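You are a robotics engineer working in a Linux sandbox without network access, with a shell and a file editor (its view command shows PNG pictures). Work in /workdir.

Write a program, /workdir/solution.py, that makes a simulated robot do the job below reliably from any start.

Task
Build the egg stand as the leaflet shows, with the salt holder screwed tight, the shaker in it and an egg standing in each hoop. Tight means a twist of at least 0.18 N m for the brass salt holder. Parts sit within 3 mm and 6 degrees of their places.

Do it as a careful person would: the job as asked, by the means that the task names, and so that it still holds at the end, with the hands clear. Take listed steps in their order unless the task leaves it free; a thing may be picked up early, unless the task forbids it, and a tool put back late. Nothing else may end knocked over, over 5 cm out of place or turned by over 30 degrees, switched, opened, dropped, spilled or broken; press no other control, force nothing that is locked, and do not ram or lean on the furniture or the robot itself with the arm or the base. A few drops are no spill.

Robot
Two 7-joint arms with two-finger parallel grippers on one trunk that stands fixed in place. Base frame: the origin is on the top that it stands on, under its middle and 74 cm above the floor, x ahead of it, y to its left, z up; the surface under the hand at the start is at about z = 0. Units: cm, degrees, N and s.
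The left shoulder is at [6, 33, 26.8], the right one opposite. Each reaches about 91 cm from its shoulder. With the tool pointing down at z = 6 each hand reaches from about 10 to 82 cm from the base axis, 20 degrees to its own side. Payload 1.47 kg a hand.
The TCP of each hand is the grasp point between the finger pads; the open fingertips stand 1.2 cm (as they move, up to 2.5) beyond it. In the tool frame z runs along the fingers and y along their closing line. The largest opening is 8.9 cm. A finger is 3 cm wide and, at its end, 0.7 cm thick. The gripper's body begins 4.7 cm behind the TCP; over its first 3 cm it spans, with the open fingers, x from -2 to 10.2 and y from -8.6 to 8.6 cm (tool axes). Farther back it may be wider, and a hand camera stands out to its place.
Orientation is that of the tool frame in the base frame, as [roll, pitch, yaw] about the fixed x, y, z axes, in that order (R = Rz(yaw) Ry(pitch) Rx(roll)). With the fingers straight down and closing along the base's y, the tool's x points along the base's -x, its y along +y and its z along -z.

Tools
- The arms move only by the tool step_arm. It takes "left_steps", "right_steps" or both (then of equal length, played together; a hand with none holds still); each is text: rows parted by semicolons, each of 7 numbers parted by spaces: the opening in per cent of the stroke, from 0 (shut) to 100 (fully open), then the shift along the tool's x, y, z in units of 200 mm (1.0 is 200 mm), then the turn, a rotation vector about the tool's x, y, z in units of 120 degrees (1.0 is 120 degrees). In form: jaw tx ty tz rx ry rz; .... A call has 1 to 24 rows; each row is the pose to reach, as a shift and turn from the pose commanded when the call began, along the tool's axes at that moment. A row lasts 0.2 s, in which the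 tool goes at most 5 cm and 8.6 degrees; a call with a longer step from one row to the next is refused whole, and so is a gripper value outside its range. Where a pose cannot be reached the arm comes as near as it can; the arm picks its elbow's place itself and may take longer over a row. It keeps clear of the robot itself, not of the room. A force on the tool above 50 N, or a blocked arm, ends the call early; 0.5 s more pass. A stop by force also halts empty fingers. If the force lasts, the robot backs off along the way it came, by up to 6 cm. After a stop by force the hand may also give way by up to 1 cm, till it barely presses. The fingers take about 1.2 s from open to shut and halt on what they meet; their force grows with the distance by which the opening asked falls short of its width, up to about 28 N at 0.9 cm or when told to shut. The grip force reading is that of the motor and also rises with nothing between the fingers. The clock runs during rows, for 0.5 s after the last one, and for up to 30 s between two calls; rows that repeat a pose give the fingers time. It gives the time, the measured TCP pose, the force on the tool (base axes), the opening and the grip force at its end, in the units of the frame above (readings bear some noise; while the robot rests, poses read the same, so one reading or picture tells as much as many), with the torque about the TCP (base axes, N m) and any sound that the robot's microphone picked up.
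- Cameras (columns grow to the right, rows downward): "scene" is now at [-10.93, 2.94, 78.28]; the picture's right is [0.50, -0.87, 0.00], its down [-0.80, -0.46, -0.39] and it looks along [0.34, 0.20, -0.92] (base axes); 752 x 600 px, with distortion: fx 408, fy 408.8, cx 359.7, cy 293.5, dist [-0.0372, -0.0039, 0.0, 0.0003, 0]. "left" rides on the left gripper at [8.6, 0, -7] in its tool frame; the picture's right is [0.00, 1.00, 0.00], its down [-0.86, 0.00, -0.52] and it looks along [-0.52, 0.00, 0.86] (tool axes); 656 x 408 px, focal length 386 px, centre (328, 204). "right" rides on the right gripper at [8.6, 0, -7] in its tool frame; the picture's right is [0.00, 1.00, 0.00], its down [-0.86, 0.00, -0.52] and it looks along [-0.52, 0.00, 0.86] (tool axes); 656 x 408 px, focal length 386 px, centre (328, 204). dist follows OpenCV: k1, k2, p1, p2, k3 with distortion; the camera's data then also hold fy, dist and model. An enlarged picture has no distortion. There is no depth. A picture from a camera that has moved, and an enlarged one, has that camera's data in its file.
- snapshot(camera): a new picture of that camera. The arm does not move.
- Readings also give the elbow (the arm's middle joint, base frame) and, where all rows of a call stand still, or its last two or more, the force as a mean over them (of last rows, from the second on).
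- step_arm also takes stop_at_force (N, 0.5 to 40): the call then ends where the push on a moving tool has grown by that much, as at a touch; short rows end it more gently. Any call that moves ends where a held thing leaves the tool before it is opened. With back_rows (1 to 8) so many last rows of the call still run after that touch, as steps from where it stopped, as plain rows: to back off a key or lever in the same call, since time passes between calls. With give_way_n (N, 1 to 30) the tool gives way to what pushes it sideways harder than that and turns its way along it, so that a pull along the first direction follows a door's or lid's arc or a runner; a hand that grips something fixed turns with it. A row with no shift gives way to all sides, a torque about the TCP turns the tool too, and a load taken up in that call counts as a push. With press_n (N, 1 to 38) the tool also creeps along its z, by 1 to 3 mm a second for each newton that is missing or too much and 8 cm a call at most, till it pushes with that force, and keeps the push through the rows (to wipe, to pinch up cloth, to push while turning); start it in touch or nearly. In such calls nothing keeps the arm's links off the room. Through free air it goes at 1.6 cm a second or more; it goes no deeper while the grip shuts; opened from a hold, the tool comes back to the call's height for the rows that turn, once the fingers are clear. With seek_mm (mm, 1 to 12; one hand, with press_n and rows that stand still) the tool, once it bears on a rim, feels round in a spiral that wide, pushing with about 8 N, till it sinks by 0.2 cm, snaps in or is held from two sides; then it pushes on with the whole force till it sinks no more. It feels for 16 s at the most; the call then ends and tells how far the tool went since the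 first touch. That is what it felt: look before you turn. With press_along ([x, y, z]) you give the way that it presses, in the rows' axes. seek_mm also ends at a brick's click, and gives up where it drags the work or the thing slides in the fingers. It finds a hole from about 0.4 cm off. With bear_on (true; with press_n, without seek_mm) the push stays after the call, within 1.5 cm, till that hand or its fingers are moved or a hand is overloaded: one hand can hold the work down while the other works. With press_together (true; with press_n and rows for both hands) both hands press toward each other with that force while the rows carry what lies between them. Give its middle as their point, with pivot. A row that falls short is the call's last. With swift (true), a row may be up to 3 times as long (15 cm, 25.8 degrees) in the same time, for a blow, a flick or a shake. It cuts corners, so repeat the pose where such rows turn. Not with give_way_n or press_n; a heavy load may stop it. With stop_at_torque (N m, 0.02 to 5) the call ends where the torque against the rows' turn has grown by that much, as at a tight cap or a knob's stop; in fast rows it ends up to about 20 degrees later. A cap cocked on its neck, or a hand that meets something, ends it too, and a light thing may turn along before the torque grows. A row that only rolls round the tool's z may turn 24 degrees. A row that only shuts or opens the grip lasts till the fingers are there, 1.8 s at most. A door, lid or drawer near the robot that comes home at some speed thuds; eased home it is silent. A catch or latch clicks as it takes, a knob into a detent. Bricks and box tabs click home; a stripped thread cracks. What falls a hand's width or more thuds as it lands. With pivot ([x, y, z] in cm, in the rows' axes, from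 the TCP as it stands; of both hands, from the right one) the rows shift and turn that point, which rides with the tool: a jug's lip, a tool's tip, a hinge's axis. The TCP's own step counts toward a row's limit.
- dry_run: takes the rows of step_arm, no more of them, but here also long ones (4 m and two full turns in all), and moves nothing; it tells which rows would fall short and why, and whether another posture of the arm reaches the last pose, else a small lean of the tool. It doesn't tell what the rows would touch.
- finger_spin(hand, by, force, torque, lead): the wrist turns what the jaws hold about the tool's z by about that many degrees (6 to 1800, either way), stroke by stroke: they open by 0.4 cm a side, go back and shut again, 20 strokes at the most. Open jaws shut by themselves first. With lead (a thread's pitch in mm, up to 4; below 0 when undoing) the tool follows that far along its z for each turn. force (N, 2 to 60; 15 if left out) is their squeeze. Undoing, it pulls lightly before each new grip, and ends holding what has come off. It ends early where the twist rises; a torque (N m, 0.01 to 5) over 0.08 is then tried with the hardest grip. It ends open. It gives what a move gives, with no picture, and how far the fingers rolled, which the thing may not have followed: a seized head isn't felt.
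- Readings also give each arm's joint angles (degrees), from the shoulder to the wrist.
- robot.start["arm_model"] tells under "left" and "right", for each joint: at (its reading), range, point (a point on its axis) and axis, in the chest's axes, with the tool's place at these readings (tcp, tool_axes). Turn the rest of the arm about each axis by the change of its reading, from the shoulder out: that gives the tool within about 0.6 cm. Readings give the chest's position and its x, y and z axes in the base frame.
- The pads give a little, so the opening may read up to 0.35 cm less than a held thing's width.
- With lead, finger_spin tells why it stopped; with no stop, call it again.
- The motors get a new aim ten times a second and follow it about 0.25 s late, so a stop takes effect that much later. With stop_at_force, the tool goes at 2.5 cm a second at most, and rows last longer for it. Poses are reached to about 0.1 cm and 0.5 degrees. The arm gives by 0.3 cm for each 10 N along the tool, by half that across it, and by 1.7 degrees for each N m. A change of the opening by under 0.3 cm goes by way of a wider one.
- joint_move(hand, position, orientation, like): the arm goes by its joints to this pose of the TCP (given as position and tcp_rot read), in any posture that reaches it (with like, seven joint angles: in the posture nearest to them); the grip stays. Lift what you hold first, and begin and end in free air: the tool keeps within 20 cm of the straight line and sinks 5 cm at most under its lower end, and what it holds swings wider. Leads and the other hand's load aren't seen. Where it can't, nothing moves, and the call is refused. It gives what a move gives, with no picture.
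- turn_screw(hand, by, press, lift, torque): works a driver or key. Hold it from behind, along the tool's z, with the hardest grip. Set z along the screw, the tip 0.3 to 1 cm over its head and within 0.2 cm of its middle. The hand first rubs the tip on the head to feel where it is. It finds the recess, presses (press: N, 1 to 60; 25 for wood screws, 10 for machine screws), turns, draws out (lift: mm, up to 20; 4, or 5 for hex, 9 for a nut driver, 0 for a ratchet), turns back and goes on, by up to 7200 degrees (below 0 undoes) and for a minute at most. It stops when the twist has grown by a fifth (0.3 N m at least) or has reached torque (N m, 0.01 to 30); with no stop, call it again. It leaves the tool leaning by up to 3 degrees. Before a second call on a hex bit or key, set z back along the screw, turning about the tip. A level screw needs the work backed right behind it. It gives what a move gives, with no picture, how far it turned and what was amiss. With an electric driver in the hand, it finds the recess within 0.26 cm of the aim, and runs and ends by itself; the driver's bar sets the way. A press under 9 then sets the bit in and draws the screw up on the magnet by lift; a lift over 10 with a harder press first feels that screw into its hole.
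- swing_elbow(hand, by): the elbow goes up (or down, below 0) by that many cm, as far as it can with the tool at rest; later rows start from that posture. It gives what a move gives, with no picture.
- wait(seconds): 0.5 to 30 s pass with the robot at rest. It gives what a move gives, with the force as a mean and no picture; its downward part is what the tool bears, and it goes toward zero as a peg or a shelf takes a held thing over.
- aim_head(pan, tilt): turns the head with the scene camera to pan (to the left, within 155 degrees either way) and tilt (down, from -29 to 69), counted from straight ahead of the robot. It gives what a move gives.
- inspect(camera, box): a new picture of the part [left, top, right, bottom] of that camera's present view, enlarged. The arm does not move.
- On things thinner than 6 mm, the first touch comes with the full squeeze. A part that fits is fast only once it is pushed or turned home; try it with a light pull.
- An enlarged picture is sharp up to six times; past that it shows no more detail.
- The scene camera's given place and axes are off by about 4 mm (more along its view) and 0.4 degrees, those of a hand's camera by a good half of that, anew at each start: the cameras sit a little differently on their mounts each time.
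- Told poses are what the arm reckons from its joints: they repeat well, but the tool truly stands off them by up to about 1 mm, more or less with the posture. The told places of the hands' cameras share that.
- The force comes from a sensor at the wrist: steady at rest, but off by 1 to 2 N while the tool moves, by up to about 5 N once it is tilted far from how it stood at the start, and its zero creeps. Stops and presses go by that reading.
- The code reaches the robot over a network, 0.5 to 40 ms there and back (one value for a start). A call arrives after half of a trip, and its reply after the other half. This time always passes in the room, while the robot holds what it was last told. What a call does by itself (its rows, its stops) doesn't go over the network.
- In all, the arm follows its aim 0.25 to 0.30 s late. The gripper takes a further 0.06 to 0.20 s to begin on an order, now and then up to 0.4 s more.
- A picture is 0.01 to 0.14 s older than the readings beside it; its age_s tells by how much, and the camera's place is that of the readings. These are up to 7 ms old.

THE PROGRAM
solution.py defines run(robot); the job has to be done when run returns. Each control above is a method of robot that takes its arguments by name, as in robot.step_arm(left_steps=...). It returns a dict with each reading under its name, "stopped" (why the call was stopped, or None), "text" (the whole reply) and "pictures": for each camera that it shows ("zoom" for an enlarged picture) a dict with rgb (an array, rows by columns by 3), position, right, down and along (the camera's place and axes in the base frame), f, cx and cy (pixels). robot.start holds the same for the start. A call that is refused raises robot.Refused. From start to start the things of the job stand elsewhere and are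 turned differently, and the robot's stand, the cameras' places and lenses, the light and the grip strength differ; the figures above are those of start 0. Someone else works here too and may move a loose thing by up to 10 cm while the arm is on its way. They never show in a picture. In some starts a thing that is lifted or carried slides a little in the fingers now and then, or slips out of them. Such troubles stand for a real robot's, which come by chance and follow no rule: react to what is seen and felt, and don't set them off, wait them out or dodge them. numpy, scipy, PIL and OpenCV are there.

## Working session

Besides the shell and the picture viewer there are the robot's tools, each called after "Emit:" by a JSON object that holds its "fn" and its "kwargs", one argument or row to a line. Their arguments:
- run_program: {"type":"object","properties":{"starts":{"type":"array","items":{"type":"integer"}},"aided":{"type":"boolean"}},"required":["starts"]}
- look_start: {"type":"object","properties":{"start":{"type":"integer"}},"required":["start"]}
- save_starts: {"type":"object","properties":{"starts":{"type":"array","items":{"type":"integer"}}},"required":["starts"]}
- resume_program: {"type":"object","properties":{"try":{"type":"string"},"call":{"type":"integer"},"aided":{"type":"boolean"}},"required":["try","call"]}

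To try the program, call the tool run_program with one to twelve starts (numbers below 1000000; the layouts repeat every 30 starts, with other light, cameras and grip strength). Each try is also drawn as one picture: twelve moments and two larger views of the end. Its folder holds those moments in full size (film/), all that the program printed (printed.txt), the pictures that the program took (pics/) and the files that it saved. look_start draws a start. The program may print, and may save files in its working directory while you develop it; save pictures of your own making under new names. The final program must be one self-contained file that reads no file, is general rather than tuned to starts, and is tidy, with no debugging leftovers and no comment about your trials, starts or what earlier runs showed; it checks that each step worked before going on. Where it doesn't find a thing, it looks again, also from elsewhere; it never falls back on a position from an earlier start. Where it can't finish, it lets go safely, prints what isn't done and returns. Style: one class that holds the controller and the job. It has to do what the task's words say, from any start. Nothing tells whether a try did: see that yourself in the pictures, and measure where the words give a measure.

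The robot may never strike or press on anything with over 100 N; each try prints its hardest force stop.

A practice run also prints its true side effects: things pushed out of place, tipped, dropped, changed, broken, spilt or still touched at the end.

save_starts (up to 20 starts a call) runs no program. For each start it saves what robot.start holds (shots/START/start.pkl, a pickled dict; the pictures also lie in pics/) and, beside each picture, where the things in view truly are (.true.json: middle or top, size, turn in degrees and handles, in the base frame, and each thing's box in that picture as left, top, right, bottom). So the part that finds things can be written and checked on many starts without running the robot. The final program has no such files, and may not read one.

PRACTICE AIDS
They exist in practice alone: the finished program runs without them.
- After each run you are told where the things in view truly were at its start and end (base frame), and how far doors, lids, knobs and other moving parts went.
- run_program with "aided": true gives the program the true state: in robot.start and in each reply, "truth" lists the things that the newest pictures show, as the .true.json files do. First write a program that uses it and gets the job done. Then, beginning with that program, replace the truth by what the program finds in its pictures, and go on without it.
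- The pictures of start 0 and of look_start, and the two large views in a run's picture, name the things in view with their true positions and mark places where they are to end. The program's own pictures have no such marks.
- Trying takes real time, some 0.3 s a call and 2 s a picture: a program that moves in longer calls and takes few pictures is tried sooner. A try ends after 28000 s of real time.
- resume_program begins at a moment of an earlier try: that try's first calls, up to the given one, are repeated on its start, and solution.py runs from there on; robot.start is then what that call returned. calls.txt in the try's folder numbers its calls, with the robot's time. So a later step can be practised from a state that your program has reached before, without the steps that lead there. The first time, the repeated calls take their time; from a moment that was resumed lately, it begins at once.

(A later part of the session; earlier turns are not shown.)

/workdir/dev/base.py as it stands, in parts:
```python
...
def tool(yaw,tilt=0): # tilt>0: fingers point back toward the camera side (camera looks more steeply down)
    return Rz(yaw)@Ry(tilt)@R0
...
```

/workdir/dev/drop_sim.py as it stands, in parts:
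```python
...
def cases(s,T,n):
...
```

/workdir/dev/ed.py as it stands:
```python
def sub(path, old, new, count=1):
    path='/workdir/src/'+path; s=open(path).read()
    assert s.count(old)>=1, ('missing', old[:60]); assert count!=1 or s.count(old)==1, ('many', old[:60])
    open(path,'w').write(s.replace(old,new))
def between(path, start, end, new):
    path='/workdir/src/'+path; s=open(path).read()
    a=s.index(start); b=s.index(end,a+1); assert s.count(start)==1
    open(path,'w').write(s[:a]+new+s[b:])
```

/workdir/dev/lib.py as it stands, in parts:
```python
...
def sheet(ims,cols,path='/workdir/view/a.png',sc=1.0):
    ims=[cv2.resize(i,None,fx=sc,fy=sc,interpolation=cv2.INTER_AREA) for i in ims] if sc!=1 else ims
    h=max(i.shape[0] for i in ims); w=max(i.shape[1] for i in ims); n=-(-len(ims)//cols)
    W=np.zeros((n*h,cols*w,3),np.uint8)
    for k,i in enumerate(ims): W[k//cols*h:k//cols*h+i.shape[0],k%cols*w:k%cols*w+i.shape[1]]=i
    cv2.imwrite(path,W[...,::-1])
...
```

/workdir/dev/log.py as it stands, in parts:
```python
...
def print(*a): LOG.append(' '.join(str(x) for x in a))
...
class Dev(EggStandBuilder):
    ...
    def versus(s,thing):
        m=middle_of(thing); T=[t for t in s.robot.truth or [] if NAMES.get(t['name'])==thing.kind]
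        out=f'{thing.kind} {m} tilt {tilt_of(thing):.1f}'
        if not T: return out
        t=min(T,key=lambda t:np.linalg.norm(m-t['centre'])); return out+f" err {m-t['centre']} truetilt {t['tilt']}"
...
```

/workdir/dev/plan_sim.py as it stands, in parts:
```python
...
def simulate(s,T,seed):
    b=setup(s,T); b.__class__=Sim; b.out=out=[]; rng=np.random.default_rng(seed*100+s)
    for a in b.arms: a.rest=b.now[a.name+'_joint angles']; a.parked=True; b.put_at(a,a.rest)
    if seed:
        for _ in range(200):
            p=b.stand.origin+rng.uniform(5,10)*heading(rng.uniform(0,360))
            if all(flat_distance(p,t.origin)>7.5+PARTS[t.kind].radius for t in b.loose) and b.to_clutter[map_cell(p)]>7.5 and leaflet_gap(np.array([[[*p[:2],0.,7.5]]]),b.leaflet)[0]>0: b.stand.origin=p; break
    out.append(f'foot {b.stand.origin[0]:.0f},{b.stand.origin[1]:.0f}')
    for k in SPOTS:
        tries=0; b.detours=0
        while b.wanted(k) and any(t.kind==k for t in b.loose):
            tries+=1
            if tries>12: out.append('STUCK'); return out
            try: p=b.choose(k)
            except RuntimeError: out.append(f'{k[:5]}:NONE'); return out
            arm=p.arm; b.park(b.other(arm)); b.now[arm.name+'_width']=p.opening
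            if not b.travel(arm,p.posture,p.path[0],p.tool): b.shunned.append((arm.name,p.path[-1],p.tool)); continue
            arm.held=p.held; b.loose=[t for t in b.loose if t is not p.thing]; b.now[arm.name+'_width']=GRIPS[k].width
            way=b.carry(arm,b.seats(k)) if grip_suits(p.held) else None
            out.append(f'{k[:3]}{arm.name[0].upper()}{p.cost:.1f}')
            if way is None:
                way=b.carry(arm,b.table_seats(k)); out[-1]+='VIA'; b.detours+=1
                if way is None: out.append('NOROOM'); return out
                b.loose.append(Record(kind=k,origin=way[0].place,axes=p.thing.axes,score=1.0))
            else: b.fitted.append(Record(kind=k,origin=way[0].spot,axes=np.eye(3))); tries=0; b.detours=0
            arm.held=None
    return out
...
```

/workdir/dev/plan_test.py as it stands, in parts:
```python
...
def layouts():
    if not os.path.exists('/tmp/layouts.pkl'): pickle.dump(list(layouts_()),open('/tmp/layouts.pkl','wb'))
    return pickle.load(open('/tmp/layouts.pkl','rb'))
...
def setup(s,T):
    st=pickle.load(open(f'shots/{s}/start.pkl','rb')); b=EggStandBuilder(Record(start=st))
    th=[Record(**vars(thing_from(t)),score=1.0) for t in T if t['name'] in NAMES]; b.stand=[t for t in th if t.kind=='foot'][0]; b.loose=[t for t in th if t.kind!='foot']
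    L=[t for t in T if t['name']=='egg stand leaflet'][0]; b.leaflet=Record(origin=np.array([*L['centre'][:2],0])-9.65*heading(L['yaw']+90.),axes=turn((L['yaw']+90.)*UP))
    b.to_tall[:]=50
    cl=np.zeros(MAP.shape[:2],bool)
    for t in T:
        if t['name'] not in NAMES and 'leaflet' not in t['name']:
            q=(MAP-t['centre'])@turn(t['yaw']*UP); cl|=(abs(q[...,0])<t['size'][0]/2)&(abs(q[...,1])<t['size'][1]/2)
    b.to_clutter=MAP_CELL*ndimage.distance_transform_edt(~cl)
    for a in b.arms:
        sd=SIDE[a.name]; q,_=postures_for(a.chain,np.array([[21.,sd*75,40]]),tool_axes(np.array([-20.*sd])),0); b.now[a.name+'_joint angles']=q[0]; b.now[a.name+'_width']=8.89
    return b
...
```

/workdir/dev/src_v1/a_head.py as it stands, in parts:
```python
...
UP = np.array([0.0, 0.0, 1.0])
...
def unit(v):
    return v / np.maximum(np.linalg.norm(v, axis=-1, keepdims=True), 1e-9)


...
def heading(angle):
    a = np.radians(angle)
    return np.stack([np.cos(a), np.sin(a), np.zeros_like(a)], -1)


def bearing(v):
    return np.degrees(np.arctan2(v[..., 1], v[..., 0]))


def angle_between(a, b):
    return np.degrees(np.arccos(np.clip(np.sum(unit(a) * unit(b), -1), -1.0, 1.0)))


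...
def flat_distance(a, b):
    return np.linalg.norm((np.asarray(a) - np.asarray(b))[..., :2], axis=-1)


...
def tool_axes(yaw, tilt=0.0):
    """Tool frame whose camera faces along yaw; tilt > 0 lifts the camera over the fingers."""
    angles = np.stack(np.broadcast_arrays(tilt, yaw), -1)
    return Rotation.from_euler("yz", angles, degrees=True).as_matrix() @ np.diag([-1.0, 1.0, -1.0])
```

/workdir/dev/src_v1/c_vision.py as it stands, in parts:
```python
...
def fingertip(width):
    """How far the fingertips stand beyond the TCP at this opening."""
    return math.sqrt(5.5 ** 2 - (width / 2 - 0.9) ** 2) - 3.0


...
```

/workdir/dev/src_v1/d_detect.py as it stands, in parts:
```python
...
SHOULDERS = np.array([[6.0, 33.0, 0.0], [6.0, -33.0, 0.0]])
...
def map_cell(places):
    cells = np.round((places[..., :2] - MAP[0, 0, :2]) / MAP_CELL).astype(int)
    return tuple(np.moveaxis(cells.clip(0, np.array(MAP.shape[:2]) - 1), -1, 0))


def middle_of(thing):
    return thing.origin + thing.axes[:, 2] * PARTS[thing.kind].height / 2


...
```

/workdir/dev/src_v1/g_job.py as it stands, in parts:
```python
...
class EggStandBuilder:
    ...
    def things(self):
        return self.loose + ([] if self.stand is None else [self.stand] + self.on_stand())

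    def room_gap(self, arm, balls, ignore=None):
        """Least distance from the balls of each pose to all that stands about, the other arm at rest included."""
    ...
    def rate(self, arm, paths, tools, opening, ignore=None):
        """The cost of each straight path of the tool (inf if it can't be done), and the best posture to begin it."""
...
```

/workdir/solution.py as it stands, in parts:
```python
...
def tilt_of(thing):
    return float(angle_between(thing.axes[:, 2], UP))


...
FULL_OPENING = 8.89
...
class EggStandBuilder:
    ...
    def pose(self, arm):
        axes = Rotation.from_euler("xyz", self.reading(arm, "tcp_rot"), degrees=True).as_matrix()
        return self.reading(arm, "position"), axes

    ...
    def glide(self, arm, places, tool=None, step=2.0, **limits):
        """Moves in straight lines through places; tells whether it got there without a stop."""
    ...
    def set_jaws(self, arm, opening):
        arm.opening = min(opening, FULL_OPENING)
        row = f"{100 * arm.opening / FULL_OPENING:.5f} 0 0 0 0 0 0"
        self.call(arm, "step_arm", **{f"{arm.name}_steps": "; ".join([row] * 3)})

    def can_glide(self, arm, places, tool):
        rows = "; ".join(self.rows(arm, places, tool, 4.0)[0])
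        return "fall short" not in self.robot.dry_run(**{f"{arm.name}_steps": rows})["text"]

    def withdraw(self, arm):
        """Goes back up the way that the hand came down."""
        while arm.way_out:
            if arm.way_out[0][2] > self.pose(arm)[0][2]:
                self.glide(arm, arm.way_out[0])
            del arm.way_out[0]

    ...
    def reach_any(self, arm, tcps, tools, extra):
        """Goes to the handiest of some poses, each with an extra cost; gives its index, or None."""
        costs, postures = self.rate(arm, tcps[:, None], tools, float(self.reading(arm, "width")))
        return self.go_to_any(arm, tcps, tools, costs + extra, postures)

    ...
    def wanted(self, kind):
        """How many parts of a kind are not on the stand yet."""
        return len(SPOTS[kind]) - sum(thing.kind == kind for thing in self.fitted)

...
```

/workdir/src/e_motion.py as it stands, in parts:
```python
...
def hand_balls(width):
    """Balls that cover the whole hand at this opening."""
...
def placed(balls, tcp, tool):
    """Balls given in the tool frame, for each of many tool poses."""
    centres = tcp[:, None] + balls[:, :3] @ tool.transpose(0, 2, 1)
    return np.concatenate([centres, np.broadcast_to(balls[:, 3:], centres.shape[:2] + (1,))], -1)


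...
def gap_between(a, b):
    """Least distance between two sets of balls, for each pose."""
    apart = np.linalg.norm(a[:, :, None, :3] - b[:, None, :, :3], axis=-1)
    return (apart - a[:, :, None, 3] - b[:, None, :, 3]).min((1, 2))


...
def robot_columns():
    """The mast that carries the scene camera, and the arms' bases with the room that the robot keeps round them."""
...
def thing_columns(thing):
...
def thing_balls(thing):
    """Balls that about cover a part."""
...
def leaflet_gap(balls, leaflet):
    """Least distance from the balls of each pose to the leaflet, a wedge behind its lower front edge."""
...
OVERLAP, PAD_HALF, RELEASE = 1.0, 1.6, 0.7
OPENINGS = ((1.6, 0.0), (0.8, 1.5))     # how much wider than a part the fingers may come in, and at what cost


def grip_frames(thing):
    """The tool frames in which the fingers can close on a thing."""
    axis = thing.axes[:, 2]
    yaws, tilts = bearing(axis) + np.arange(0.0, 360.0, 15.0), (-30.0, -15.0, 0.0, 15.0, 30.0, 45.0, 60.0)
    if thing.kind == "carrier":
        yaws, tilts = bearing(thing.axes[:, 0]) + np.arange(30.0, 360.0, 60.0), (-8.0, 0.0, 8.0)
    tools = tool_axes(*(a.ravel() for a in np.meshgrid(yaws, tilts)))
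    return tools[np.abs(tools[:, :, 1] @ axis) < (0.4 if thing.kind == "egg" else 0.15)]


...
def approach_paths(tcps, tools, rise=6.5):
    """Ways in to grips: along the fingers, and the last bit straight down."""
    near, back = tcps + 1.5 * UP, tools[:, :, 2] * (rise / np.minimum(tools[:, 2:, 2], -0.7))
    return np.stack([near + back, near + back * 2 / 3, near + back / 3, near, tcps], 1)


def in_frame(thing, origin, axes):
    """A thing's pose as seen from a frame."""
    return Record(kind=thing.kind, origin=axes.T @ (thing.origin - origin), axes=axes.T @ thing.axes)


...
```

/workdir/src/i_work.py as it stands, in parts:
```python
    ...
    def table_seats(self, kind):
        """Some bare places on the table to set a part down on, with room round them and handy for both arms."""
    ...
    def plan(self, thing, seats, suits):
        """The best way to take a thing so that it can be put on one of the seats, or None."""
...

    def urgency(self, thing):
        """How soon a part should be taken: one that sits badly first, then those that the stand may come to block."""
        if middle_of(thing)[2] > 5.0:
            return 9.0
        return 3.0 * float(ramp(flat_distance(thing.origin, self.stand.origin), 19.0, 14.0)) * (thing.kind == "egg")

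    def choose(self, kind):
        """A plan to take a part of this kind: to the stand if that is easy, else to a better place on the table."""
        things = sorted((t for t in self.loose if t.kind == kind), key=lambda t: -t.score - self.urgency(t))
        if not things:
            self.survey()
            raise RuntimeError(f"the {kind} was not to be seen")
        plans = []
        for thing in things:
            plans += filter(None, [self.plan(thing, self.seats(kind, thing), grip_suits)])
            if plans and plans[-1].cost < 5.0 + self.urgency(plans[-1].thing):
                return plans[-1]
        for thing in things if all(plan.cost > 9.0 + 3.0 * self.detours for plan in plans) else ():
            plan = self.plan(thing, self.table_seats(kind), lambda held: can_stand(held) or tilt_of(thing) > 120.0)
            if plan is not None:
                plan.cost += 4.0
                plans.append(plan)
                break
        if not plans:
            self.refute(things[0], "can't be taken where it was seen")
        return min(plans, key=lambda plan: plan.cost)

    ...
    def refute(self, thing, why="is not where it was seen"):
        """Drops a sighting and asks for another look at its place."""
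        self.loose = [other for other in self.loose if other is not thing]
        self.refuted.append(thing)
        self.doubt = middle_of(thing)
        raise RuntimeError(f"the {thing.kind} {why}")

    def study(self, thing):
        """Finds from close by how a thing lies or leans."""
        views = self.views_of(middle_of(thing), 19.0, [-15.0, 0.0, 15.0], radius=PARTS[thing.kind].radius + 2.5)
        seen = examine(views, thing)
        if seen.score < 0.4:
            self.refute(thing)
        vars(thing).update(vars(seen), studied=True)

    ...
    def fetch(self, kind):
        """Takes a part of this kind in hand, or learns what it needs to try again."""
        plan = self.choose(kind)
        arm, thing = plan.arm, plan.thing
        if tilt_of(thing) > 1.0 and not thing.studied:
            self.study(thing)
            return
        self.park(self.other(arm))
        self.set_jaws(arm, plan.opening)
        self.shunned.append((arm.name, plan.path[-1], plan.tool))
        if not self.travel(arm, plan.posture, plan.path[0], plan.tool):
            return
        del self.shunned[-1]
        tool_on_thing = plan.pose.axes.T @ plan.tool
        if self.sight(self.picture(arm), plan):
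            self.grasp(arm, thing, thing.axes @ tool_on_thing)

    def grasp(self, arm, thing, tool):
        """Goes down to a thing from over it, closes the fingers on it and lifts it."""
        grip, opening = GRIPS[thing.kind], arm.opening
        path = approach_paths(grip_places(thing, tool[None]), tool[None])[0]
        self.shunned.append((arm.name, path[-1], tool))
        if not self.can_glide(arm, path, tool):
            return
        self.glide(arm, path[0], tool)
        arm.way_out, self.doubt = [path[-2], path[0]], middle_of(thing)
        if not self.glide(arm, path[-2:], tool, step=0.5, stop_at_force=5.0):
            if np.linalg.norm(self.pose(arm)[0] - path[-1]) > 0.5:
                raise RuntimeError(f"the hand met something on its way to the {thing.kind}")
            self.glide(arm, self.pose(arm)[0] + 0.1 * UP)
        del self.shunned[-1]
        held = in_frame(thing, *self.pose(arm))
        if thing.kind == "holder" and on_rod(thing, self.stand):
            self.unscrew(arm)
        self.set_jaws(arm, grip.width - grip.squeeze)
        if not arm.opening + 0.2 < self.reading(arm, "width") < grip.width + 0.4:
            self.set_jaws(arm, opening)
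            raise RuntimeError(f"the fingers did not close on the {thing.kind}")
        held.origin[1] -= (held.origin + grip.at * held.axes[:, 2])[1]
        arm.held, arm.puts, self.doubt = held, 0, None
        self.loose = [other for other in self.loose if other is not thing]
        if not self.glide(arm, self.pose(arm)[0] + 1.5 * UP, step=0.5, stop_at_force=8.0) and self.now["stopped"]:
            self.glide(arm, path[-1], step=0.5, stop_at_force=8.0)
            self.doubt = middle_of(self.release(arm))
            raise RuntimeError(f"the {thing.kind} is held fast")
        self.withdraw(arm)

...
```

```bash
cd /workdir && python3 - <<'EOF'
exec(open('dev/ed.py').read())
sub('e_motion.py','''def in_frame(thing, origin, axes):''','''def shove_paths(thing):
    """Ways to push a thing along the table with the flat of the shut fingers: paths, tool frames and directions."""
    tools = tool_axes(*(a.ravel() for a in np.meshgrid(np.arange(0.0, 360.0, 10.0), TILTS)))
    tools, ways = np.concatenate([tools, tools]), np.concatenate([tools[:, :, 1], -tools[:, :, 1]])
    balls, along = thing_balls(thing), tools[:, :, 2]
    ends = middle_of(thing) + OVERLAP * along
    ends += (0.3 + PAD_HALF * np.abs(tools[:, 2, 0]) - ends[:, 2]).clip(0)[:, None] * UP
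    behind = (balls[:, 3] - ways @ (balls[:, :3] - middle_of(thing)).T).max(1) + 2.0
    starts = ends - fingertip(SHUT) * along - behind[:, None] * ways
    pushes = starts[:, None] + np.linspace(0.0, SHOVE + 1.0, 7)[1:, None] * ways[:, None]
    return np.concatenate([approach_paths(starts, tools), pushes], 1), tools, ways


def in_frame(thing, origin, axes):''')
sub('e_motion.py','''OPENINGS = ((1.6, 0.0), (0.8, 1.5))     # how much wider than a part the fingers may come in, and at what cost
''','''OPENINGS = ((1.6, 0.0), (0.8, 1.5))     # how much wider than a part the fingers may come in, and at what cost
TILTS = (-30.0, -15.0, 0.0, 15.0, 30.0, 45.0, 60.0)
SHUT, SHOVE = 0.3, 7.0                  # the fingers' opening for a push, and how far a thing is pushed
''')
sub('e_motion.py','np.arange(0.0, 360.0, 15.0), (-30.0, -15.0, 0.0, 15.0, 30.0, 45.0, 60.0)','np.arange(0.0, 360.0, 15.0), TILTS')
sub('i_work.py','''    def urgency(self, thing):''','''    def plan_shove(self, thing):
        """The best way to push a thing on the table to where a hand has more room, or None."""
        paths, tools, ways = shove_paths(thing)
        shifts = [np.pad(far * ways, ((0, 0), (0, 1)))[:, None] for far in np.linspace(0.0, SHOVE + 1.0, 5)]
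        balls, space = thing_balls(thing) + [0.0, 0.0, 0.5, 0.0], np.array([[*middle_of(thing)[:2], 9.5, 9.0]])
        plans = []
        for arm in self.arms if middle_of(thing)[2] < 3.5 else ():
            gaps = np.array([self.room_gap(arm, balls + shift, thing) for shift in shifts])
            costs, postures = self.rate(arm, paths, tools, SHUT, ignore=thing)
            costs += angle_between(-tools[:, :, 2], UP) / 60 - self.room_gap(arm, space + shifts[-1], thing)
            costs[(gaps.min(0) < gaps[0] - 0.3) | (self.to_clutter[map_cell(paths[:, 4:])].min(1) < 2.0)] = np.inf
            best = int(np.argmin(costs))
            plans += [Record(arm=arm, thing=thing, pose=thing, held=None, path=paths[best], tool=tools[best],
                             opening=SHUT, posture=postures[best], cost=10.0 + costs[best])] * int(costs[best] < np.inf)
        return min(plans, key=lambda plan: plan.cost, default=None)

    def urgency(self, thing):''')
EOF
cat > dev/drop2.py <<'EOF'
__name__='x'
exec(open('dev/drop_sim.py').read())
bad={tuple(map(int,l.split()[:2])) for f in ('/tmp/d0.txt','/tmp/d1.txt') for l in open(f) if 'NONE' in l}
for s,T in layouts():
    if s%2!=int(sys.argv[1]): continue
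    for i,(b,t) in enumerate(cases(s,T,14)):
        if (s,i) not in bad: continue
        m=middle_of(t); out=[]
        for k in range(3):
            t0=time.time(); p=b.plan_shove(t)
            if p is None: out.append('NOSHOVE'); break
            way=unit(p.path[-1]-p.path[4]); t.origin=t.origin+SHOVE*way
            out.append(f'shove {p.arm.name[0]} {p.cost:.1f} tilt {np.degrees(np.arcsin(p.tool[2,0])):.0f} {time.time()-t0:.1f}s')
            g=b.plan(t,b.table_seats(t.kind),lambda h: True)
            if g is not None: out.append(f'grip {g.cost:.1f}'); break
        print(s,i,t.kind,m[:2].round(0),'stand',round(float(flat_distance(m,b.stand.origin))),'base',round(float(flat_distance(m,SHOULDERS).min())),'mast',round(float(flat_distance(m,np.zeros(3)))),'leaflet',round(leaflet_gap(np.array([[[*m,0]]]),b.leaflet)[0]),'|',' '.join(out),flush=True)
EOF
export OMP_NUM_THREADS=1 OPENBLAS_NUM_THREADS=1; python3 dev/drop2.py 0 > /tmp/e0.txt 2>&1 & python3 dev/drop2.py 1 > /tmp/e1.txt 2>&1; wait; cat /tmp/e0.txt /tmp/e1.txt
```

```text
0 5 egg [ 2. 22.] stand 26 base 11 mast 23 leaflet 37 | shove r 21.0 tilt -15 2.8s grip 5.2
0 11 egg [16. 16.] stand 10 base 20 mast 23 leaflet 23 | NOSHOVE
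2 0 brass stem [51.  6.] stand 20 base 52 mast 51 leaflet 2 | shove r 16.7 tilt 60 2.5s NOSHOVE
2 9 egg [13. 27.] stand 24 base 9 mast 30 leaflet 39 | shove r 18.7 tilt -30 2.7s grip 3.9
4 2 egg [11. 25.] stand 25 base 9 mast 28 leaflet 36 | shove r 15.2 tilt -30 2.7s grip 3.6
6 7 egg [25. 27.] stand 9 base 20 mast 36 leaflet 27 | NOSHOVE
6 9 brass stem [26. 21.] stand 10 base 23 mast 33 leaflet 27 | NOSHOVE
6 11 egg [44. 32.] stand 11 base 38 mast 54 leaflet 8 | shove l 12.6 tilt 30 3.0s grip 2.9
10 4 egg [49. 48.] stand 22 base 45 mast 68 leaflet 3 | shove l 14.2 tilt 45 2.7s grip 2.1
12 6 black stem [ 28. -18.] stand 10 base 27 mast 33 leaflet 24 | shove l 13.7 tilt 0 3.1s grip 2.3
12 8 egg [ 27. -14.] stand 10 base 28 mast 30 leaflet 26 | shove l 13.7 tilt 0 3.2s grip 2.4
12 13 egg [ 49. -15.] stand 12 base 46 mast 51 leaflet 4 | NOSHOVE
14 0 egg [50. 23.] stand 20 base 45 mast 55 leaflet 2 | NOSHOVE
18 3 holder [ 14. -28.] stand 37 base 9 mast 31 leaflet 39 | shove l 15.9 tilt -30 3.0s grip 4.5
22 2 egg [41. -3.] stand 13 base 46 mast 41 leaflet 11 | shove r 14.3 tilt 15 2.7s grip 5.4
22 8 holder [ 15. -28.] stand 24 base 11 mast 32 leaflet 36 | shove l 12.9 tilt -30 2.9s grip 4.0
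22 10 egg [33. -4.] stand 11 base 40 mast 33 leaflet 19 | shove l 12.8 tilt 0 3.0s grip 2.6
22 11 black stem [47. -0.] stand 18 base 53 mast 47 leaflet 5 | NOSHOVE
24 1 egg [49. 30.] stand 16 base 43 mast 58 leaflet 4 | NOSHOVE
24 11 egg [50. 37.] stand 20 base 44 mast 62 leaflet 3 | shove l 17.1 tilt 30 2.4s grip 2.4
26 2 black stem [11.  7.] stand 28 base 27 mast 13 leaflet 41 | shove r 14.0 tilt -15 3.2s grip 3.2
28 8 egg [27.  8.] stand 10 base 33 mast 29 leaflet 24 | shove r 13.1 tilt 0 3.0s grip 2.2
28 10 holder [35. -3.] stand 10 base 42 mast 35 leaflet 17 | shove l 13.7 tilt 0 2.8s grip 3.2
1 2 brass stem [ -1. -12.] stand 41 base 22 mast 12 leaflet 53 | shove l 13.8 tilt 60 2.9s grip 4.8
1 4 egg [56. 41.] stand 37 base 51 mast 70 leaflet 4 | shove l 12.3 tilt -30 2.3s grip 2.8
1 5 shaker [19. 28.] stand 16 base 14 mast 34 leaflet 33 | shove r 13.1 tilt -15 3.1s grip 3.4
1 7 egg [39. 12.] stand 11 base 39 mast 41 leaflet 13 | shove r 11.9 tilt 0 2.4s grip 2.3
1 12 holder [17. 29.] stand 18 base 12 mast 33 leaflet 35 | shove r 15.4 tilt -15 3.4s grip 8.5
3 11 egg [49. -2.] stand 14 base 53 mast 49 leaflet 3 | shove l 14.0 tilt 0 2.8s shove l 14.2 tilt 0 2.7s shove l 14.0 tilt 0 3.2s
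5 6 egg [39.  3.] stand 11 base 45 mast 40 leaflet 13 | shove r 13.0 tilt -15 3.4s grip 2.4
5 13 egg [29.  2.] stand 10 base 38 mast 29 leaflet 23 | NOSHOVE
7 9 egg [42. -4.] stand 11 base 46 mast 42 leaflet 11 | shove r 12.6 tilt -15 2.8s grip 2.1
9 12 egg [43. 34.] stand 24 base 37 mast 55 leaflet 4 | shove l 16.9 tilt 45 2.3s grip 4.0
13 0 egg [24. 34.] stand 11 base 18 mast 42 leaflet 26 | NOSHOVE
13 2 egg [53. 37.] stand 22 base 48 mast 65 leaflet 4 | NOSHOVE
13 6 shaker [17. 39.] stand 20 base 13 mast 42 leaflet 33 | shove l 20.6 tilt -30 3.1s grip 7.3
13 7 black stem [15. 27.] stand 19 base 11 mast 30 leaflet 35 | shove r 20.9 tilt -15 2.3s NOSHOVE
13 9 holder [25. 19.] stand 12 base 24 mast 32 leaflet 24 | shove r 10.4 tilt 0 3.0s grip 2.5
15 3 holder [ 31. -26.] stand 10 base 26 mast 40 leaflet 17 | NOSHOVE
15 5 egg [45. -3.] stand 18 base 49 mast 45 leaflet 3 | NOSHOVE
17 1 brass stem [40. 19.] stand 8 base 37 mast 44 leaflet 12 | shove r 11.1 tilt -30 3.1s grip 2.2
17 5 black stem [33. 35.] stand 9 base 27 mast 48 leaflet 19 | NOSHOVE
17 7 shaker [40. 17.] stand 11 base 38 mast 43 leaflet 12 | shove r 11.4 tilt 0 3.0s grip 2.5
17 9 black stem [35. 37.] stand 10 base 29 mast 51 leaflet 18 | shove l 16.0 tilt 0 3.3s grip 3.1
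17 10 egg [50. 44.] stand 19 base 45 mast 66 leaflet 3 | shove l 15.5 tilt 0 2.8s shove l 17.1 tilt 0 2.5s shove l 15.5 tilt 0 2.8s
17 12 egg [38. 37.] stand 10 base 33 mast 54 leaflet 14 | shove l 16.4 tilt 45 3.5s grip 3.2
19 9 egg [ 7. -5.] stand 25 base 28 mast 8 leaflet 38 | shove l 11.7 tilt 45 3.5s grip 3.3
19 11 black stem [41. -9.] stand 10 base 42 mast 41 leaflet 5 | NOSHOVE
19 12 black stem [37. -3.] stand 11 base 44 mast 37 leaflet 8 | shove l 14.5 tilt 0 4.4s grip 7.8
23 3 egg [43.  5.] stand 10 base 46 mast 43 leaflet 9 | shove r 13.3 tilt 0 3.1s grip 2.2
23 7 brass stem [27.  3.] stand 14 base 37 mast 27 leaflet 25 | shove r 12.3 tilt 0 3.6s grip 2.2
25 0 egg [40.  3.] stand 10 base 45 mast 40 leaflet 12 | shove l 13.7 tilt -15 3.1s grip 2.6
25 6 brass stem [ 4. -6.] stand 29 base 27 mast 7 leaflet 49 | NOSHOVE
```

```bash
cd /workdir && cp /tmp/d0.txt /tmp/d1.txt dev/ && cat > dev/drop3.py <<'EOF'
__name__='x'
exec(open('dev/drop_sim.py').read())
bad=[tuple(map(int,l.split()[:2])) for f in ('/tmp/e0.txt','/tmp/e1.txt') for l in open(f) if 'grip' not in l]
ims=[]
for s,T in layouts():
    for i,(b,t) in enumerate(cases(s,T,14)):
        if (s,i) not in bad: continue
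        m=middle_of(t); k=6; im=np.full((300,300,3),255,np.uint8); px=lambda p:(int(150-(p[1]-m[1])*k),int(150-(p[0]-m[0])*k))
        yy,xx=np.mgrid[:300,:300]; P=np.stack([m[0]-(yy-150)/k,m[1]-(xx-150)/k,0*xx],-1)
        im[b.to_clutter[map_cell(P)]<0.01]=(200,200,120)
        im[leaflet_gap(np.concatenate([P,0*P[...,:1]],-1).reshape(-1,1,4),b.leaflet).reshape(300,300)<0.01]=(170,170,255)
        for c in robot_columns(): cv2.circle(im,px(c),int(c[2]*k),(120,120,120),1)
        for o in b.things():
            for c in thing_columns(o): cv2.circle(im,px(c),int(c[2]*k),(255,0,0) if o is t else (0,0,0),1)
        cv2.putText(im,f'{s},{i} {t.kind}',(3,14),0,0.5,(0,0,0)); cv2.rectangle(im,(0,0),(299,299),(0,0,0)); ims.append(im)
sheet(ims,5)
EOF
rm -f view/a.png; python3 dev/drop3.py; grep -n "^LEAFLET" src/*.py
```

```text
src/d_detect.py:5:LEAFLET_WIDTH, LEAFLET_DEPTH, LEAFLET_HEIGHT, LEAFLET_LEAN = 42.0, 19.3, 26.5, 14.1
```

View /workdir/view/a.png

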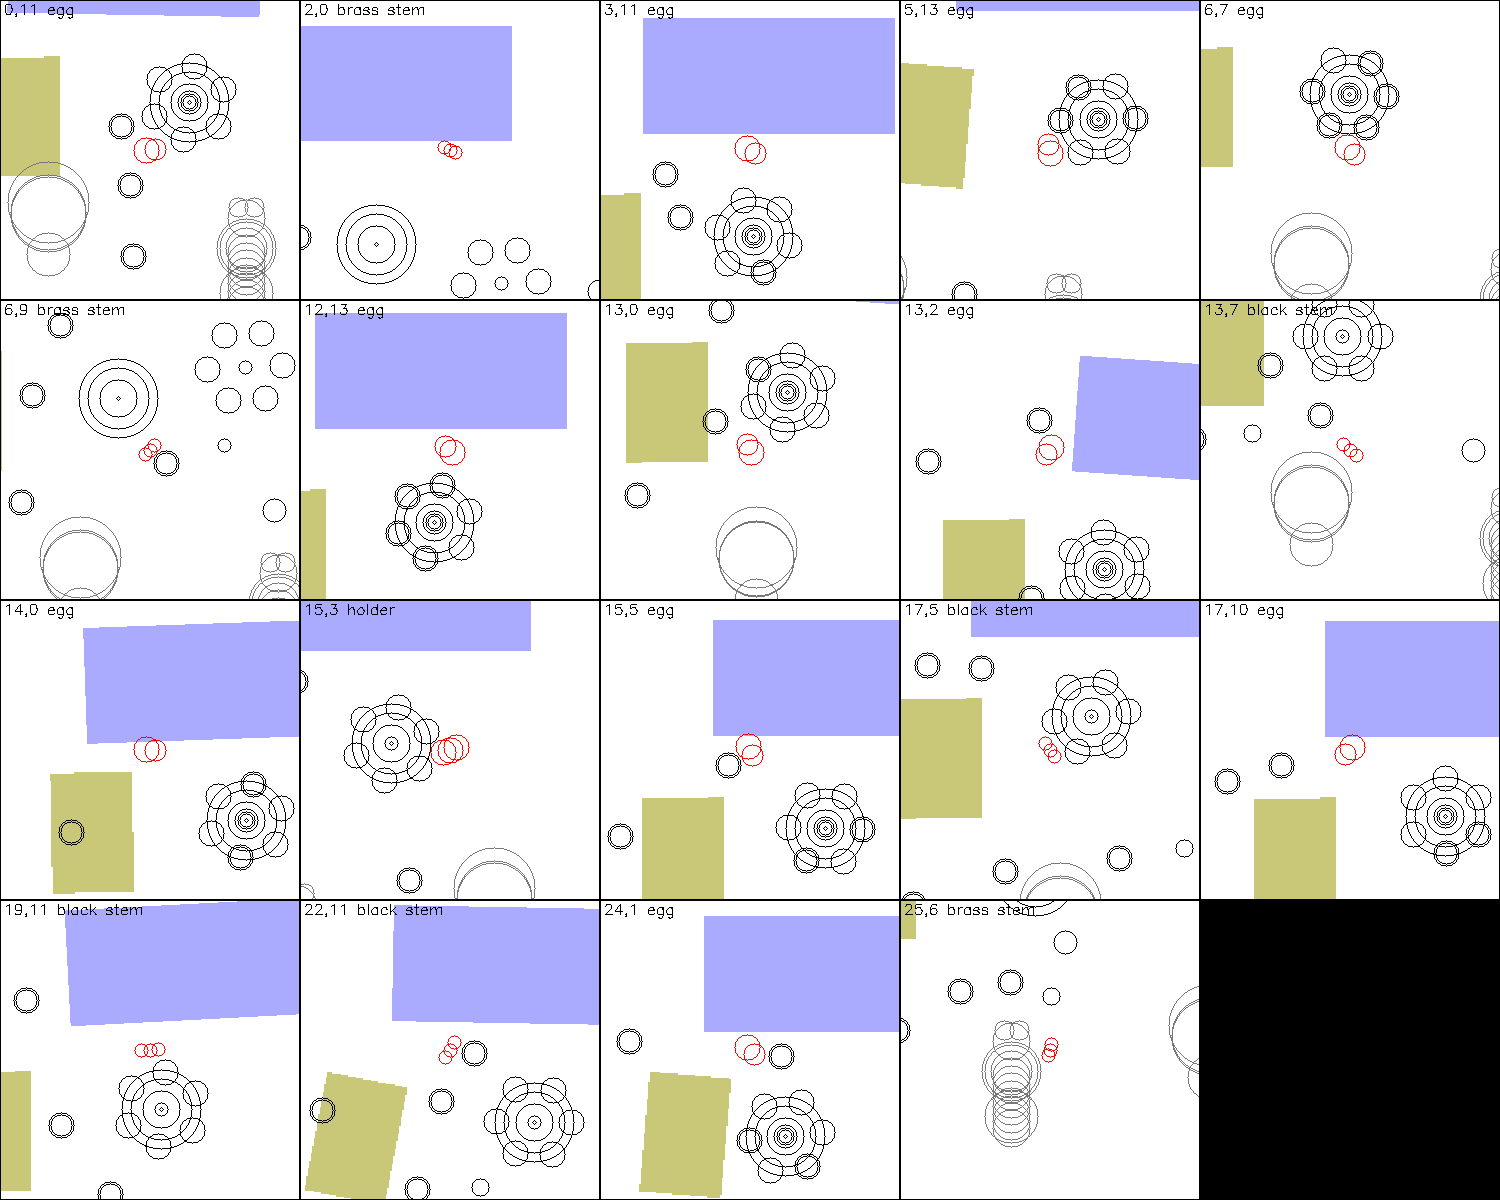

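```bash
cd /workdir && python3 - <<'EOF'
exec(open('dev/ed.py').read())
between('e_motion.py','def shove_paths(thing):','def in_frame','''def shove_paths(thing, ways):
    """Paths on which the shut fingers push a thing along some ways: paths, tool frames and the number of each way."""
    index, yaws, tilts = (a.ravel() for a in np.meshgrid(np.arange(len(ways)), np.arange(0.0, 360.0, 30.0), TILTS))
    tools, ways, middle = tool_axes(bearing(ways[index]) + yaws, tilts), ways[index], middle_of(thing)
    ends, balls = middle + OVERLAP * tools[:, :, 2], thing_balls(thing)
    ends += (0.3 + PAD_HALF * np.abs(tools[:, 2, 0]) - ends[:, 2]).clip(0)[:, None] * UP
    behind = (balls[:, 3] - ways @ (balls[:, :3] - middle).T).max(1) + 2.0 + np.abs(np.sum(ways * tools[:, :, 0], 1))
    starts = ends - fingertip(SHUT) * tools[:, :, 2] - behind[:, None] * ways
    pushes = starts[:, None] + np.linspace(0.0, SHOVE + 1.0, 6)[1:, None] * ways[:, None]
    clear = gap_between(placed(hand_balls(SHUT), starts, tools), balls[None]) > 0.5
    return np.concatenate([approach_paths(starts, tools), pushes], 1)[clear], tools[clear], index[clear]


''')
between('i_work.py','    def plan_shove(self, thing):','    def urgency','''    def plan_shove(self, thing):
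        """The best way to push a thing on the table to where a hand has more room, or None."""
        ways, arm = heading(np.arange(0.0, 360.0, 15.0)), self.arms[0]
        shifts = np.linspace(0.0, SHOVE + 1.0, 5)[:, None, None, None] * np.pad(ways, ((0, 0), (0, 1)))[:, None]
        gaps = np.array([self.room_gap(arm, thing_balls(thing) + [0, 0, 0.5, 0] + shift, thing) for shift in shifts])
        cramped = -self.room_gap(arm, [*middle_of(thing)[:2], 9.5, 9.0] + shifts[-1], thing)
        free = np.flatnonzero(gaps.min(0) > gaps[0] - 0.3)
        if len(free) == 0 or middle_of(thing)[2] > 3.5:
            return None
        paths, tools, index = shove_paths(thing, ways[free])
        extra = 10.0 + cramped[free][index] + 2.0 * np.abs(np.sum(ways[free][index] * tools[:, :, 0], 1))
        extra[self.to_clutter[map_cell(paths[:, 4:])].min(1) < 2.0] = np.inf
        plans = [Record(arm=arm, thing=thing, pose=thing, held=None, path=path, tool=tool, opening=SHUT,
                        posture=posture, cost=cost + more) for arm in self.arms for path, tool, more, cost, posture
                 in zip(paths, tools, extra, *self.rate(arm, paths, tools, SHUT, ignore=thing)) if cost + more < np.inf]
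        return min(plans, key=lambda plan: plan.cost, default=None)

''')
EOF
sed -i "s/out.append(f'shove {p.arm.name\[0\]} {p.cost:.1f} tilt/out.append(f'shove {p.arm.name[0]} {p.cost:.1f} rel {angle_between(way,p.tool[:,1]):.0f} tilt/" dev/drop2.py
export OMP_NUM_THREADS=1 OPENBLAS_NUM_THREADS=1; timeout 560 python3 dev/drop2.py 0 > /tmp/e0.txt 2>&1 & timeout 560 python3 dev/drop2.py 1 > /tmp/e1.txt 2>&1; wait; cat /tmp/e0.txt /tmp/e1.txt | wc -l;  cat /tmp/e0.txt /tmp/e1.txt | grep -v grip; cat /tmp/e0.txt | grep grip | cut -d'|' -f2
```

```text
53
0 11 egg [16. 16.] stand 10 base 20 mast 23 leaflet 23 | NOSHOVE
2 0 brass stem [51.  6.] stand 20 base 52 mast 51 leaflet 2 | shove r 15.7 rel 180 tilt 60 2.9s shove r 17.0 rel 30 tilt 60 2.7s shove r 15.7 rel 180 tilt 60 3.6s
6 7 egg [25. 27.] stand 9 base 20 mast 36 leaflet 27 | NOSHOVE
6 9 brass stem [26. 21.] stand 10 base 23 mast 33 leaflet 27 | NOSHOVE
14 0 egg [50. 23.] stand 20 base 45 mast 55 leaflet 2 | NOSHOVE
22 11 black stem [47. -0.] stand 18 base 53 mast 47 leaflet 5 | NOSHOVE
24 1 egg [49. 30.] stand 16 base 43 mast 58 leaflet 4 | NOSHOVE
3 11 egg [49. -2.] stand 14 base 53 mast 49 leaflet 3 | shove l 14.9 rel 150 tilt 15 1.9s shove l 15.1 rel 150 tilt 0 0.7s shove l 14.9 rel 150 tilt 15 1.9s
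5 13 egg [29.  2.] stand 10 base 38 mast 29 leaflet 23 | NOSHOVE
13 0 egg [24. 34.] stand 11 base 18 mast 42 leaflet 26 | NOSHOVE
13 2 egg [53. 37.] stand 22 base 48 mast 65 leaflet 4 | NOSHOVE
13 6 shaker [17. 39.] stand 20 base 13 mast 42 leaflet 33 | shove l 19.5 rel 30 tilt -30 2.2s NOSHOVE
15 3 holder [ 31. -26.] stand 10 base 26 mast 40 leaflet 17 | NOSHOVE
15 5 egg [45. -3.] stand 18 base 49 mast 45 leaflet 3 | NOSHOVE
17 5 black stem [33. 35.] stand 9 base 27 mast 48 leaflet 19 | NOSHOVE
17 10 egg [50. 44.] stand 19 base 45 mast 66 leaflet 3 | shove l 15.5 rel 180 tilt 0 1.5s shove l 16.1 rel 120 tilt 0 1.2s shove l 15.5 rel 180 tilt 0 1.5s
17 12 egg [38. 37.] stand 10 base 33 mast 54 leaflet 14 | NOSHOVE
 shove r 16.3 rel 120 tilt -30 1.5s grip 5.1
 shove r 17.1 rel 30 tilt -30 2.7s grip 8.5
 shove r 14.7 rel 180 tilt 45 4.0s grip 8.2
 shove l 12.3 rel 30 tilt 30 3.2s grip 2.9
 shove l 13.3 rel 60 tilt -15 2.2s grip 2.1
 shove l 13.9 rel 180 tilt 0 1.3s grip 4.9
 shove l 15.9 rel 150 tilt -15 2.9s grip 8.6
 shove r 16.4 rel 90 tilt 45 1.7s shove l 14.4 rel 120 tilt 0 0.9s grip 2.3
 shove l 15.4 rel 180 tilt -30 4.6s grip 4.5
 shove l 14.6 rel 0 tilt 0 2.9s grip 6.3
 shove l 12.9 rel 150 tilt -30 5.0s grip 3.7
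 shove r 13.7 rel 150 tilt -30 4.2s grip 2.6
 shove l 15.9 rel 120 tilt 30 0.6s grip 2.4
 shove r 14.3 rel 0 tilt -15 3.6s grip 3.7
 shove r 13.9 rel 150 tilt 30 3.6s grip 2.2
 shove l 15.3 rel 0 tilt 45 2.6s grip 5.4
```

```bash
cd /workdir && python3 - <<'EOF'
exec(open('dev/ed.py').read())
sub('i_work.py','''        if len(free) == 0 or middle_of(thing)[2] > 3.5:
''','''        if len(free) == 0 or middle_of(thing)[2] > 3.5 or (thing.studied and thing.score < 0.6):
''')
sub('i_work.py','''        """A plan to take a part of this kind: to the stand if that is easy, else to a better place on the table."""''',
'''        """A plan for a part of this kind: to the stand if that is easy, else to a better place on the table."""''')
sub('i_work.py','''        if not plans:
            self.refute(things[0], "can't''','''        if all(plan.cost > 14.0 for plan in plans):
            plans += filter(None, map(self.plan_shove, things))
        if not plans:
            self.refute(things[0], "can't''')
sub('i_work.py','''        if tilt_of(thing) > 1.0 and not thing.studied:
            self.study(thing)
''','''        if not thing.studied and (tilt_of(thing) > 1.0 or plan.held is None):
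            self.study(thing)
''')
sub('i_work.py','''            return
        del self.shunned[-1]
        tool_on_thing''','''            return
        if plan.held is None:
            self.shove(arm, thing, plan.path, plan.tool)
            return
        del self.shunned[-1]
        tool_on_thing''')
sub('i_work.py','''    def grasp(self, arm, thing, tool):''','''    def shove(self, arm, thing, path, tool):
        """Goes down beside a thing that can't be gripped where it is, and pushes it slowly along the table."""
        if not self.can_glide(arm, path, tool):
            return
        top, near, beside, end = path[[0, 3, 4, -1]]
        arm.way_out, self.doubt = [near, top], middle_of(thing) + (end - beside) / 2
        if not self.glide(arm, [near, beside], tool, step=0.5, stop_at_force=5.0):
            raise RuntimeError(f"the hand met something beside the {thing.kind}")
        self.glide(arm, end, step=0.3, stop_at_force=5.0)
        self.glide(arm, beside, step=1.0)
        self.withdraw(arm)

    def grasp(self, arm, thing, tool):''')
EOF
cat > dev/sabotage.py <<'EOF'

_Dev=Dev
class Dev(_Dev):
    drops=0; forced=0; dropped=None; rng=None
    def put(s,arm):
        if s.rng is None: s.rng=np.random.default_rng(int(s.stand.origin[0]*1e4)); s.dropped=set()
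        key=(arm.held.kind,s.wanted(arm.held.kind))
        if key not in s.dropped and arm.held.kind!='carrier' and s.drops<5:
            s.dropped.add(key)
            if s.rng.uniform()<0.6:
                u=s.rng.uniform()
                for _ in range(6):
                    c=s.stand.origin+s.rng.uniform(8,12)*heading(s.rng.uniform(0,360)) if u<0.6 else np.array([6,33*np.sign(s.stand.origin[1]),0])+s.rng.uniform(10,13)*heading(s.rng.uniform(-100,100)) if u<0.8 else s.leaflet.origin+s.leaflet.axes@[-6,s.rng.uniform(-20,20),0]
                    tools=tool_axes(*(a.ravel() for a in np.meshgrid(np.arange(0,360,30.),(0,20,45)))); tools=np.concatenate([tools]*3); z=np.repeat([9.,13.,17.],36)
                    if s.reach_any(arm,c*[1,1,0]+z[:,None]*UP,tools,z/2+2*(angle_between(tools@arm.held.axes[:,2],UP)<20)) is not None:
                        s.drops+=1; s.forced=int(s.rng.uniform()<0.5); print('LOOK DROP',arm.held.kind,s.pose(arm)[0],'forced',s.forced); s.set_jaws(arm,FULL_OPENING)
        super().put(arm)
    def choose(s,kind):
        L=[t for t in s.loose if t.kind==kind and 60<tilt_of(t)<120 and t.studied]
        if s.forced and L:
            s.forced=0; p=s.plan_shove(L[0])
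            if p is not None: return p
        return super().choose(kind)
    def shove(s,arm,thing,path,tool):
        way=unit(path[-1]-path[4])
        print('LOOK SHOVE',s.versus(thing),'to',middle_of(thing)[:2]+SHOVE*way[:2],f'rel {angle_between(way,tool[:,1]):.0f} tilt {np.degrees(np.arcsin(tool[2,0])):.0f} axis {angle_between(way,thing.axes[:,2]):.0f} call {s.robot.n}')
        super().shove(arm,thing,path,tool)
EOF
cat src/*.py dev/log.py dev/sabotage.py > solution.py; awk 'length>120' src/*.py; export OMP_NUM_THREADS=1 OPENBLAS_NUM_THREADS=1; sed -i 's/score=1.0) for t in T/score=1.0,studied=False) for t in T/' dev/plan_test.py; sed -i 's/axes=p.thing.axes,score=1.0)/axes=p.thing.axes,score=1.0,studied=False)/' dev/plan_sim.py; timeout 560 python3 dev/plan_sim.py 0 0 3 4 6 7 10 16 17 > /tmp/p0.txt 2>&1 & timeout 560 python3 dev/plan_sim.py 0 18 21 23 24 26 27 29 9 > /tmp/p1.txt 2>&1; wait; cat /tmp/p0.txt /tmp/p1.txt
```

```text
0 0 41s foot 24,10 braR3.3 carR2.8 blaR1.9 holL3.1 shaL2.6 eggR3.3 eggR2.3 noway eggR3.5 eggL3.9 eggL4.3 eggL6.6
3 0 19s foot 35,-3 braR3.0 carL1.5 blaL1.6 holL0.6 shaR1.5 eggR1.8 eggR2.0 eggR1.9 eggR2.5 eggL2.8 eggR4.8
4 0 22s foot 35,18 braL3.4 carR2.0 blaR1.8 holL2.6 shaR1.5 eggR1.9 eggL2.1 eggR3.8 eggL2.9 eggL4.6 eggL6.0
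6 0 16s foot 34,27 braR2.9 carR0.9 blaR0.7 holR1.9 shaL2.6 eggR2.2 eggL3.3 eggL2.2 eggL2.5 eggL3.2 eggL8.4
7 0 16s foot 32,0 braR2.9 carL1.7 blaL0.8 holR1.2 shaR0.9 eggR1.7 eggR2.6 eggR3.7 eggL2.2 eggL2.6 eggL4.1
10 0 17s foot 40,27 braR2.9 carR0.9 blaR1.0 holR1.5 shaR0.9 eggR1.8 eggR2.9 eggL2.3 eggL2.4 eggR4.4 eggL7.0
16 0 17s foot 38,5 braR3.7 carL1.6 blaL1.5 holL6.8VIA holL0.6 shaR1.7 eggR1.7 eggR1.8 eggL2.5 eggL2.2 eggR3.2 eggR2.3
17 0 18s foot 39,28 braR3.0 carR0.9 blaR1.2 holL2.6 shaR1.5 eggL4.0 eggL2.0 eggR2.8 eggL2.5 eggL3.3 eggL7.4
9 0 28s foot 29,14 braL3.9 carL2.6 blaR2.4 holL7.1VIA holL2.1 shaL2.4 eggR2.3 eggR2.1 eggR3.4 eggR3.2 eggL3.8 eggR4.4
18 0 22s foot 39,-2 braL3.0 carL0.8 blaL1.5 holL6.0VIA holL0.6 shaR1.5 eggL2.2 eggL1.8 eggL2.0 eggR2.2 eggR2.3 eggR4.2
21 0 19s foot 42,-15 braL2.9 carL1.1 blaL0.7 shaL0.8 eggL1.7 eggL1.6 eggL2.3 eggL2.3 eggR2.3 eggR2.6
23 0 17s foot 37,13 braL2.8 carL1.7 blaR1.3 holL2.1 shaR2.0 eggR2.3 eggR1.8 eggL2.1 eggL4.9 eggR3.2 eggL2.7
24 0 13s foot 35,24 braL3.3 carR1.5 blaR0.8 holL2.5 shaR1.5 eggR2.5 eggR2.2 eggL2.6 eggR2.3 eggL2.7
26 0 19s foot 39,4 braR3.2 carL1.5 blaR1.9 holL5.9VIA holL0.6 shaL1.7 eggL1.9 eggR2.2 eggR1.8 eggL2.2 eggR2.8 eggR2.5
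27 0 12s foot 36,-12 braL2.9 carL0.9 blaL1.5 shaL0.5 eggL1.6 eggR2.5 eggR1.7 eggR2.1
29 0 16s foot 27,-2 braL3.5 carL1.1 blaL2.4 shaL2.3 eggL1.7 eggL2.2 eggR2.2 eggR3.2 eggR2.5 eggR3.7
```

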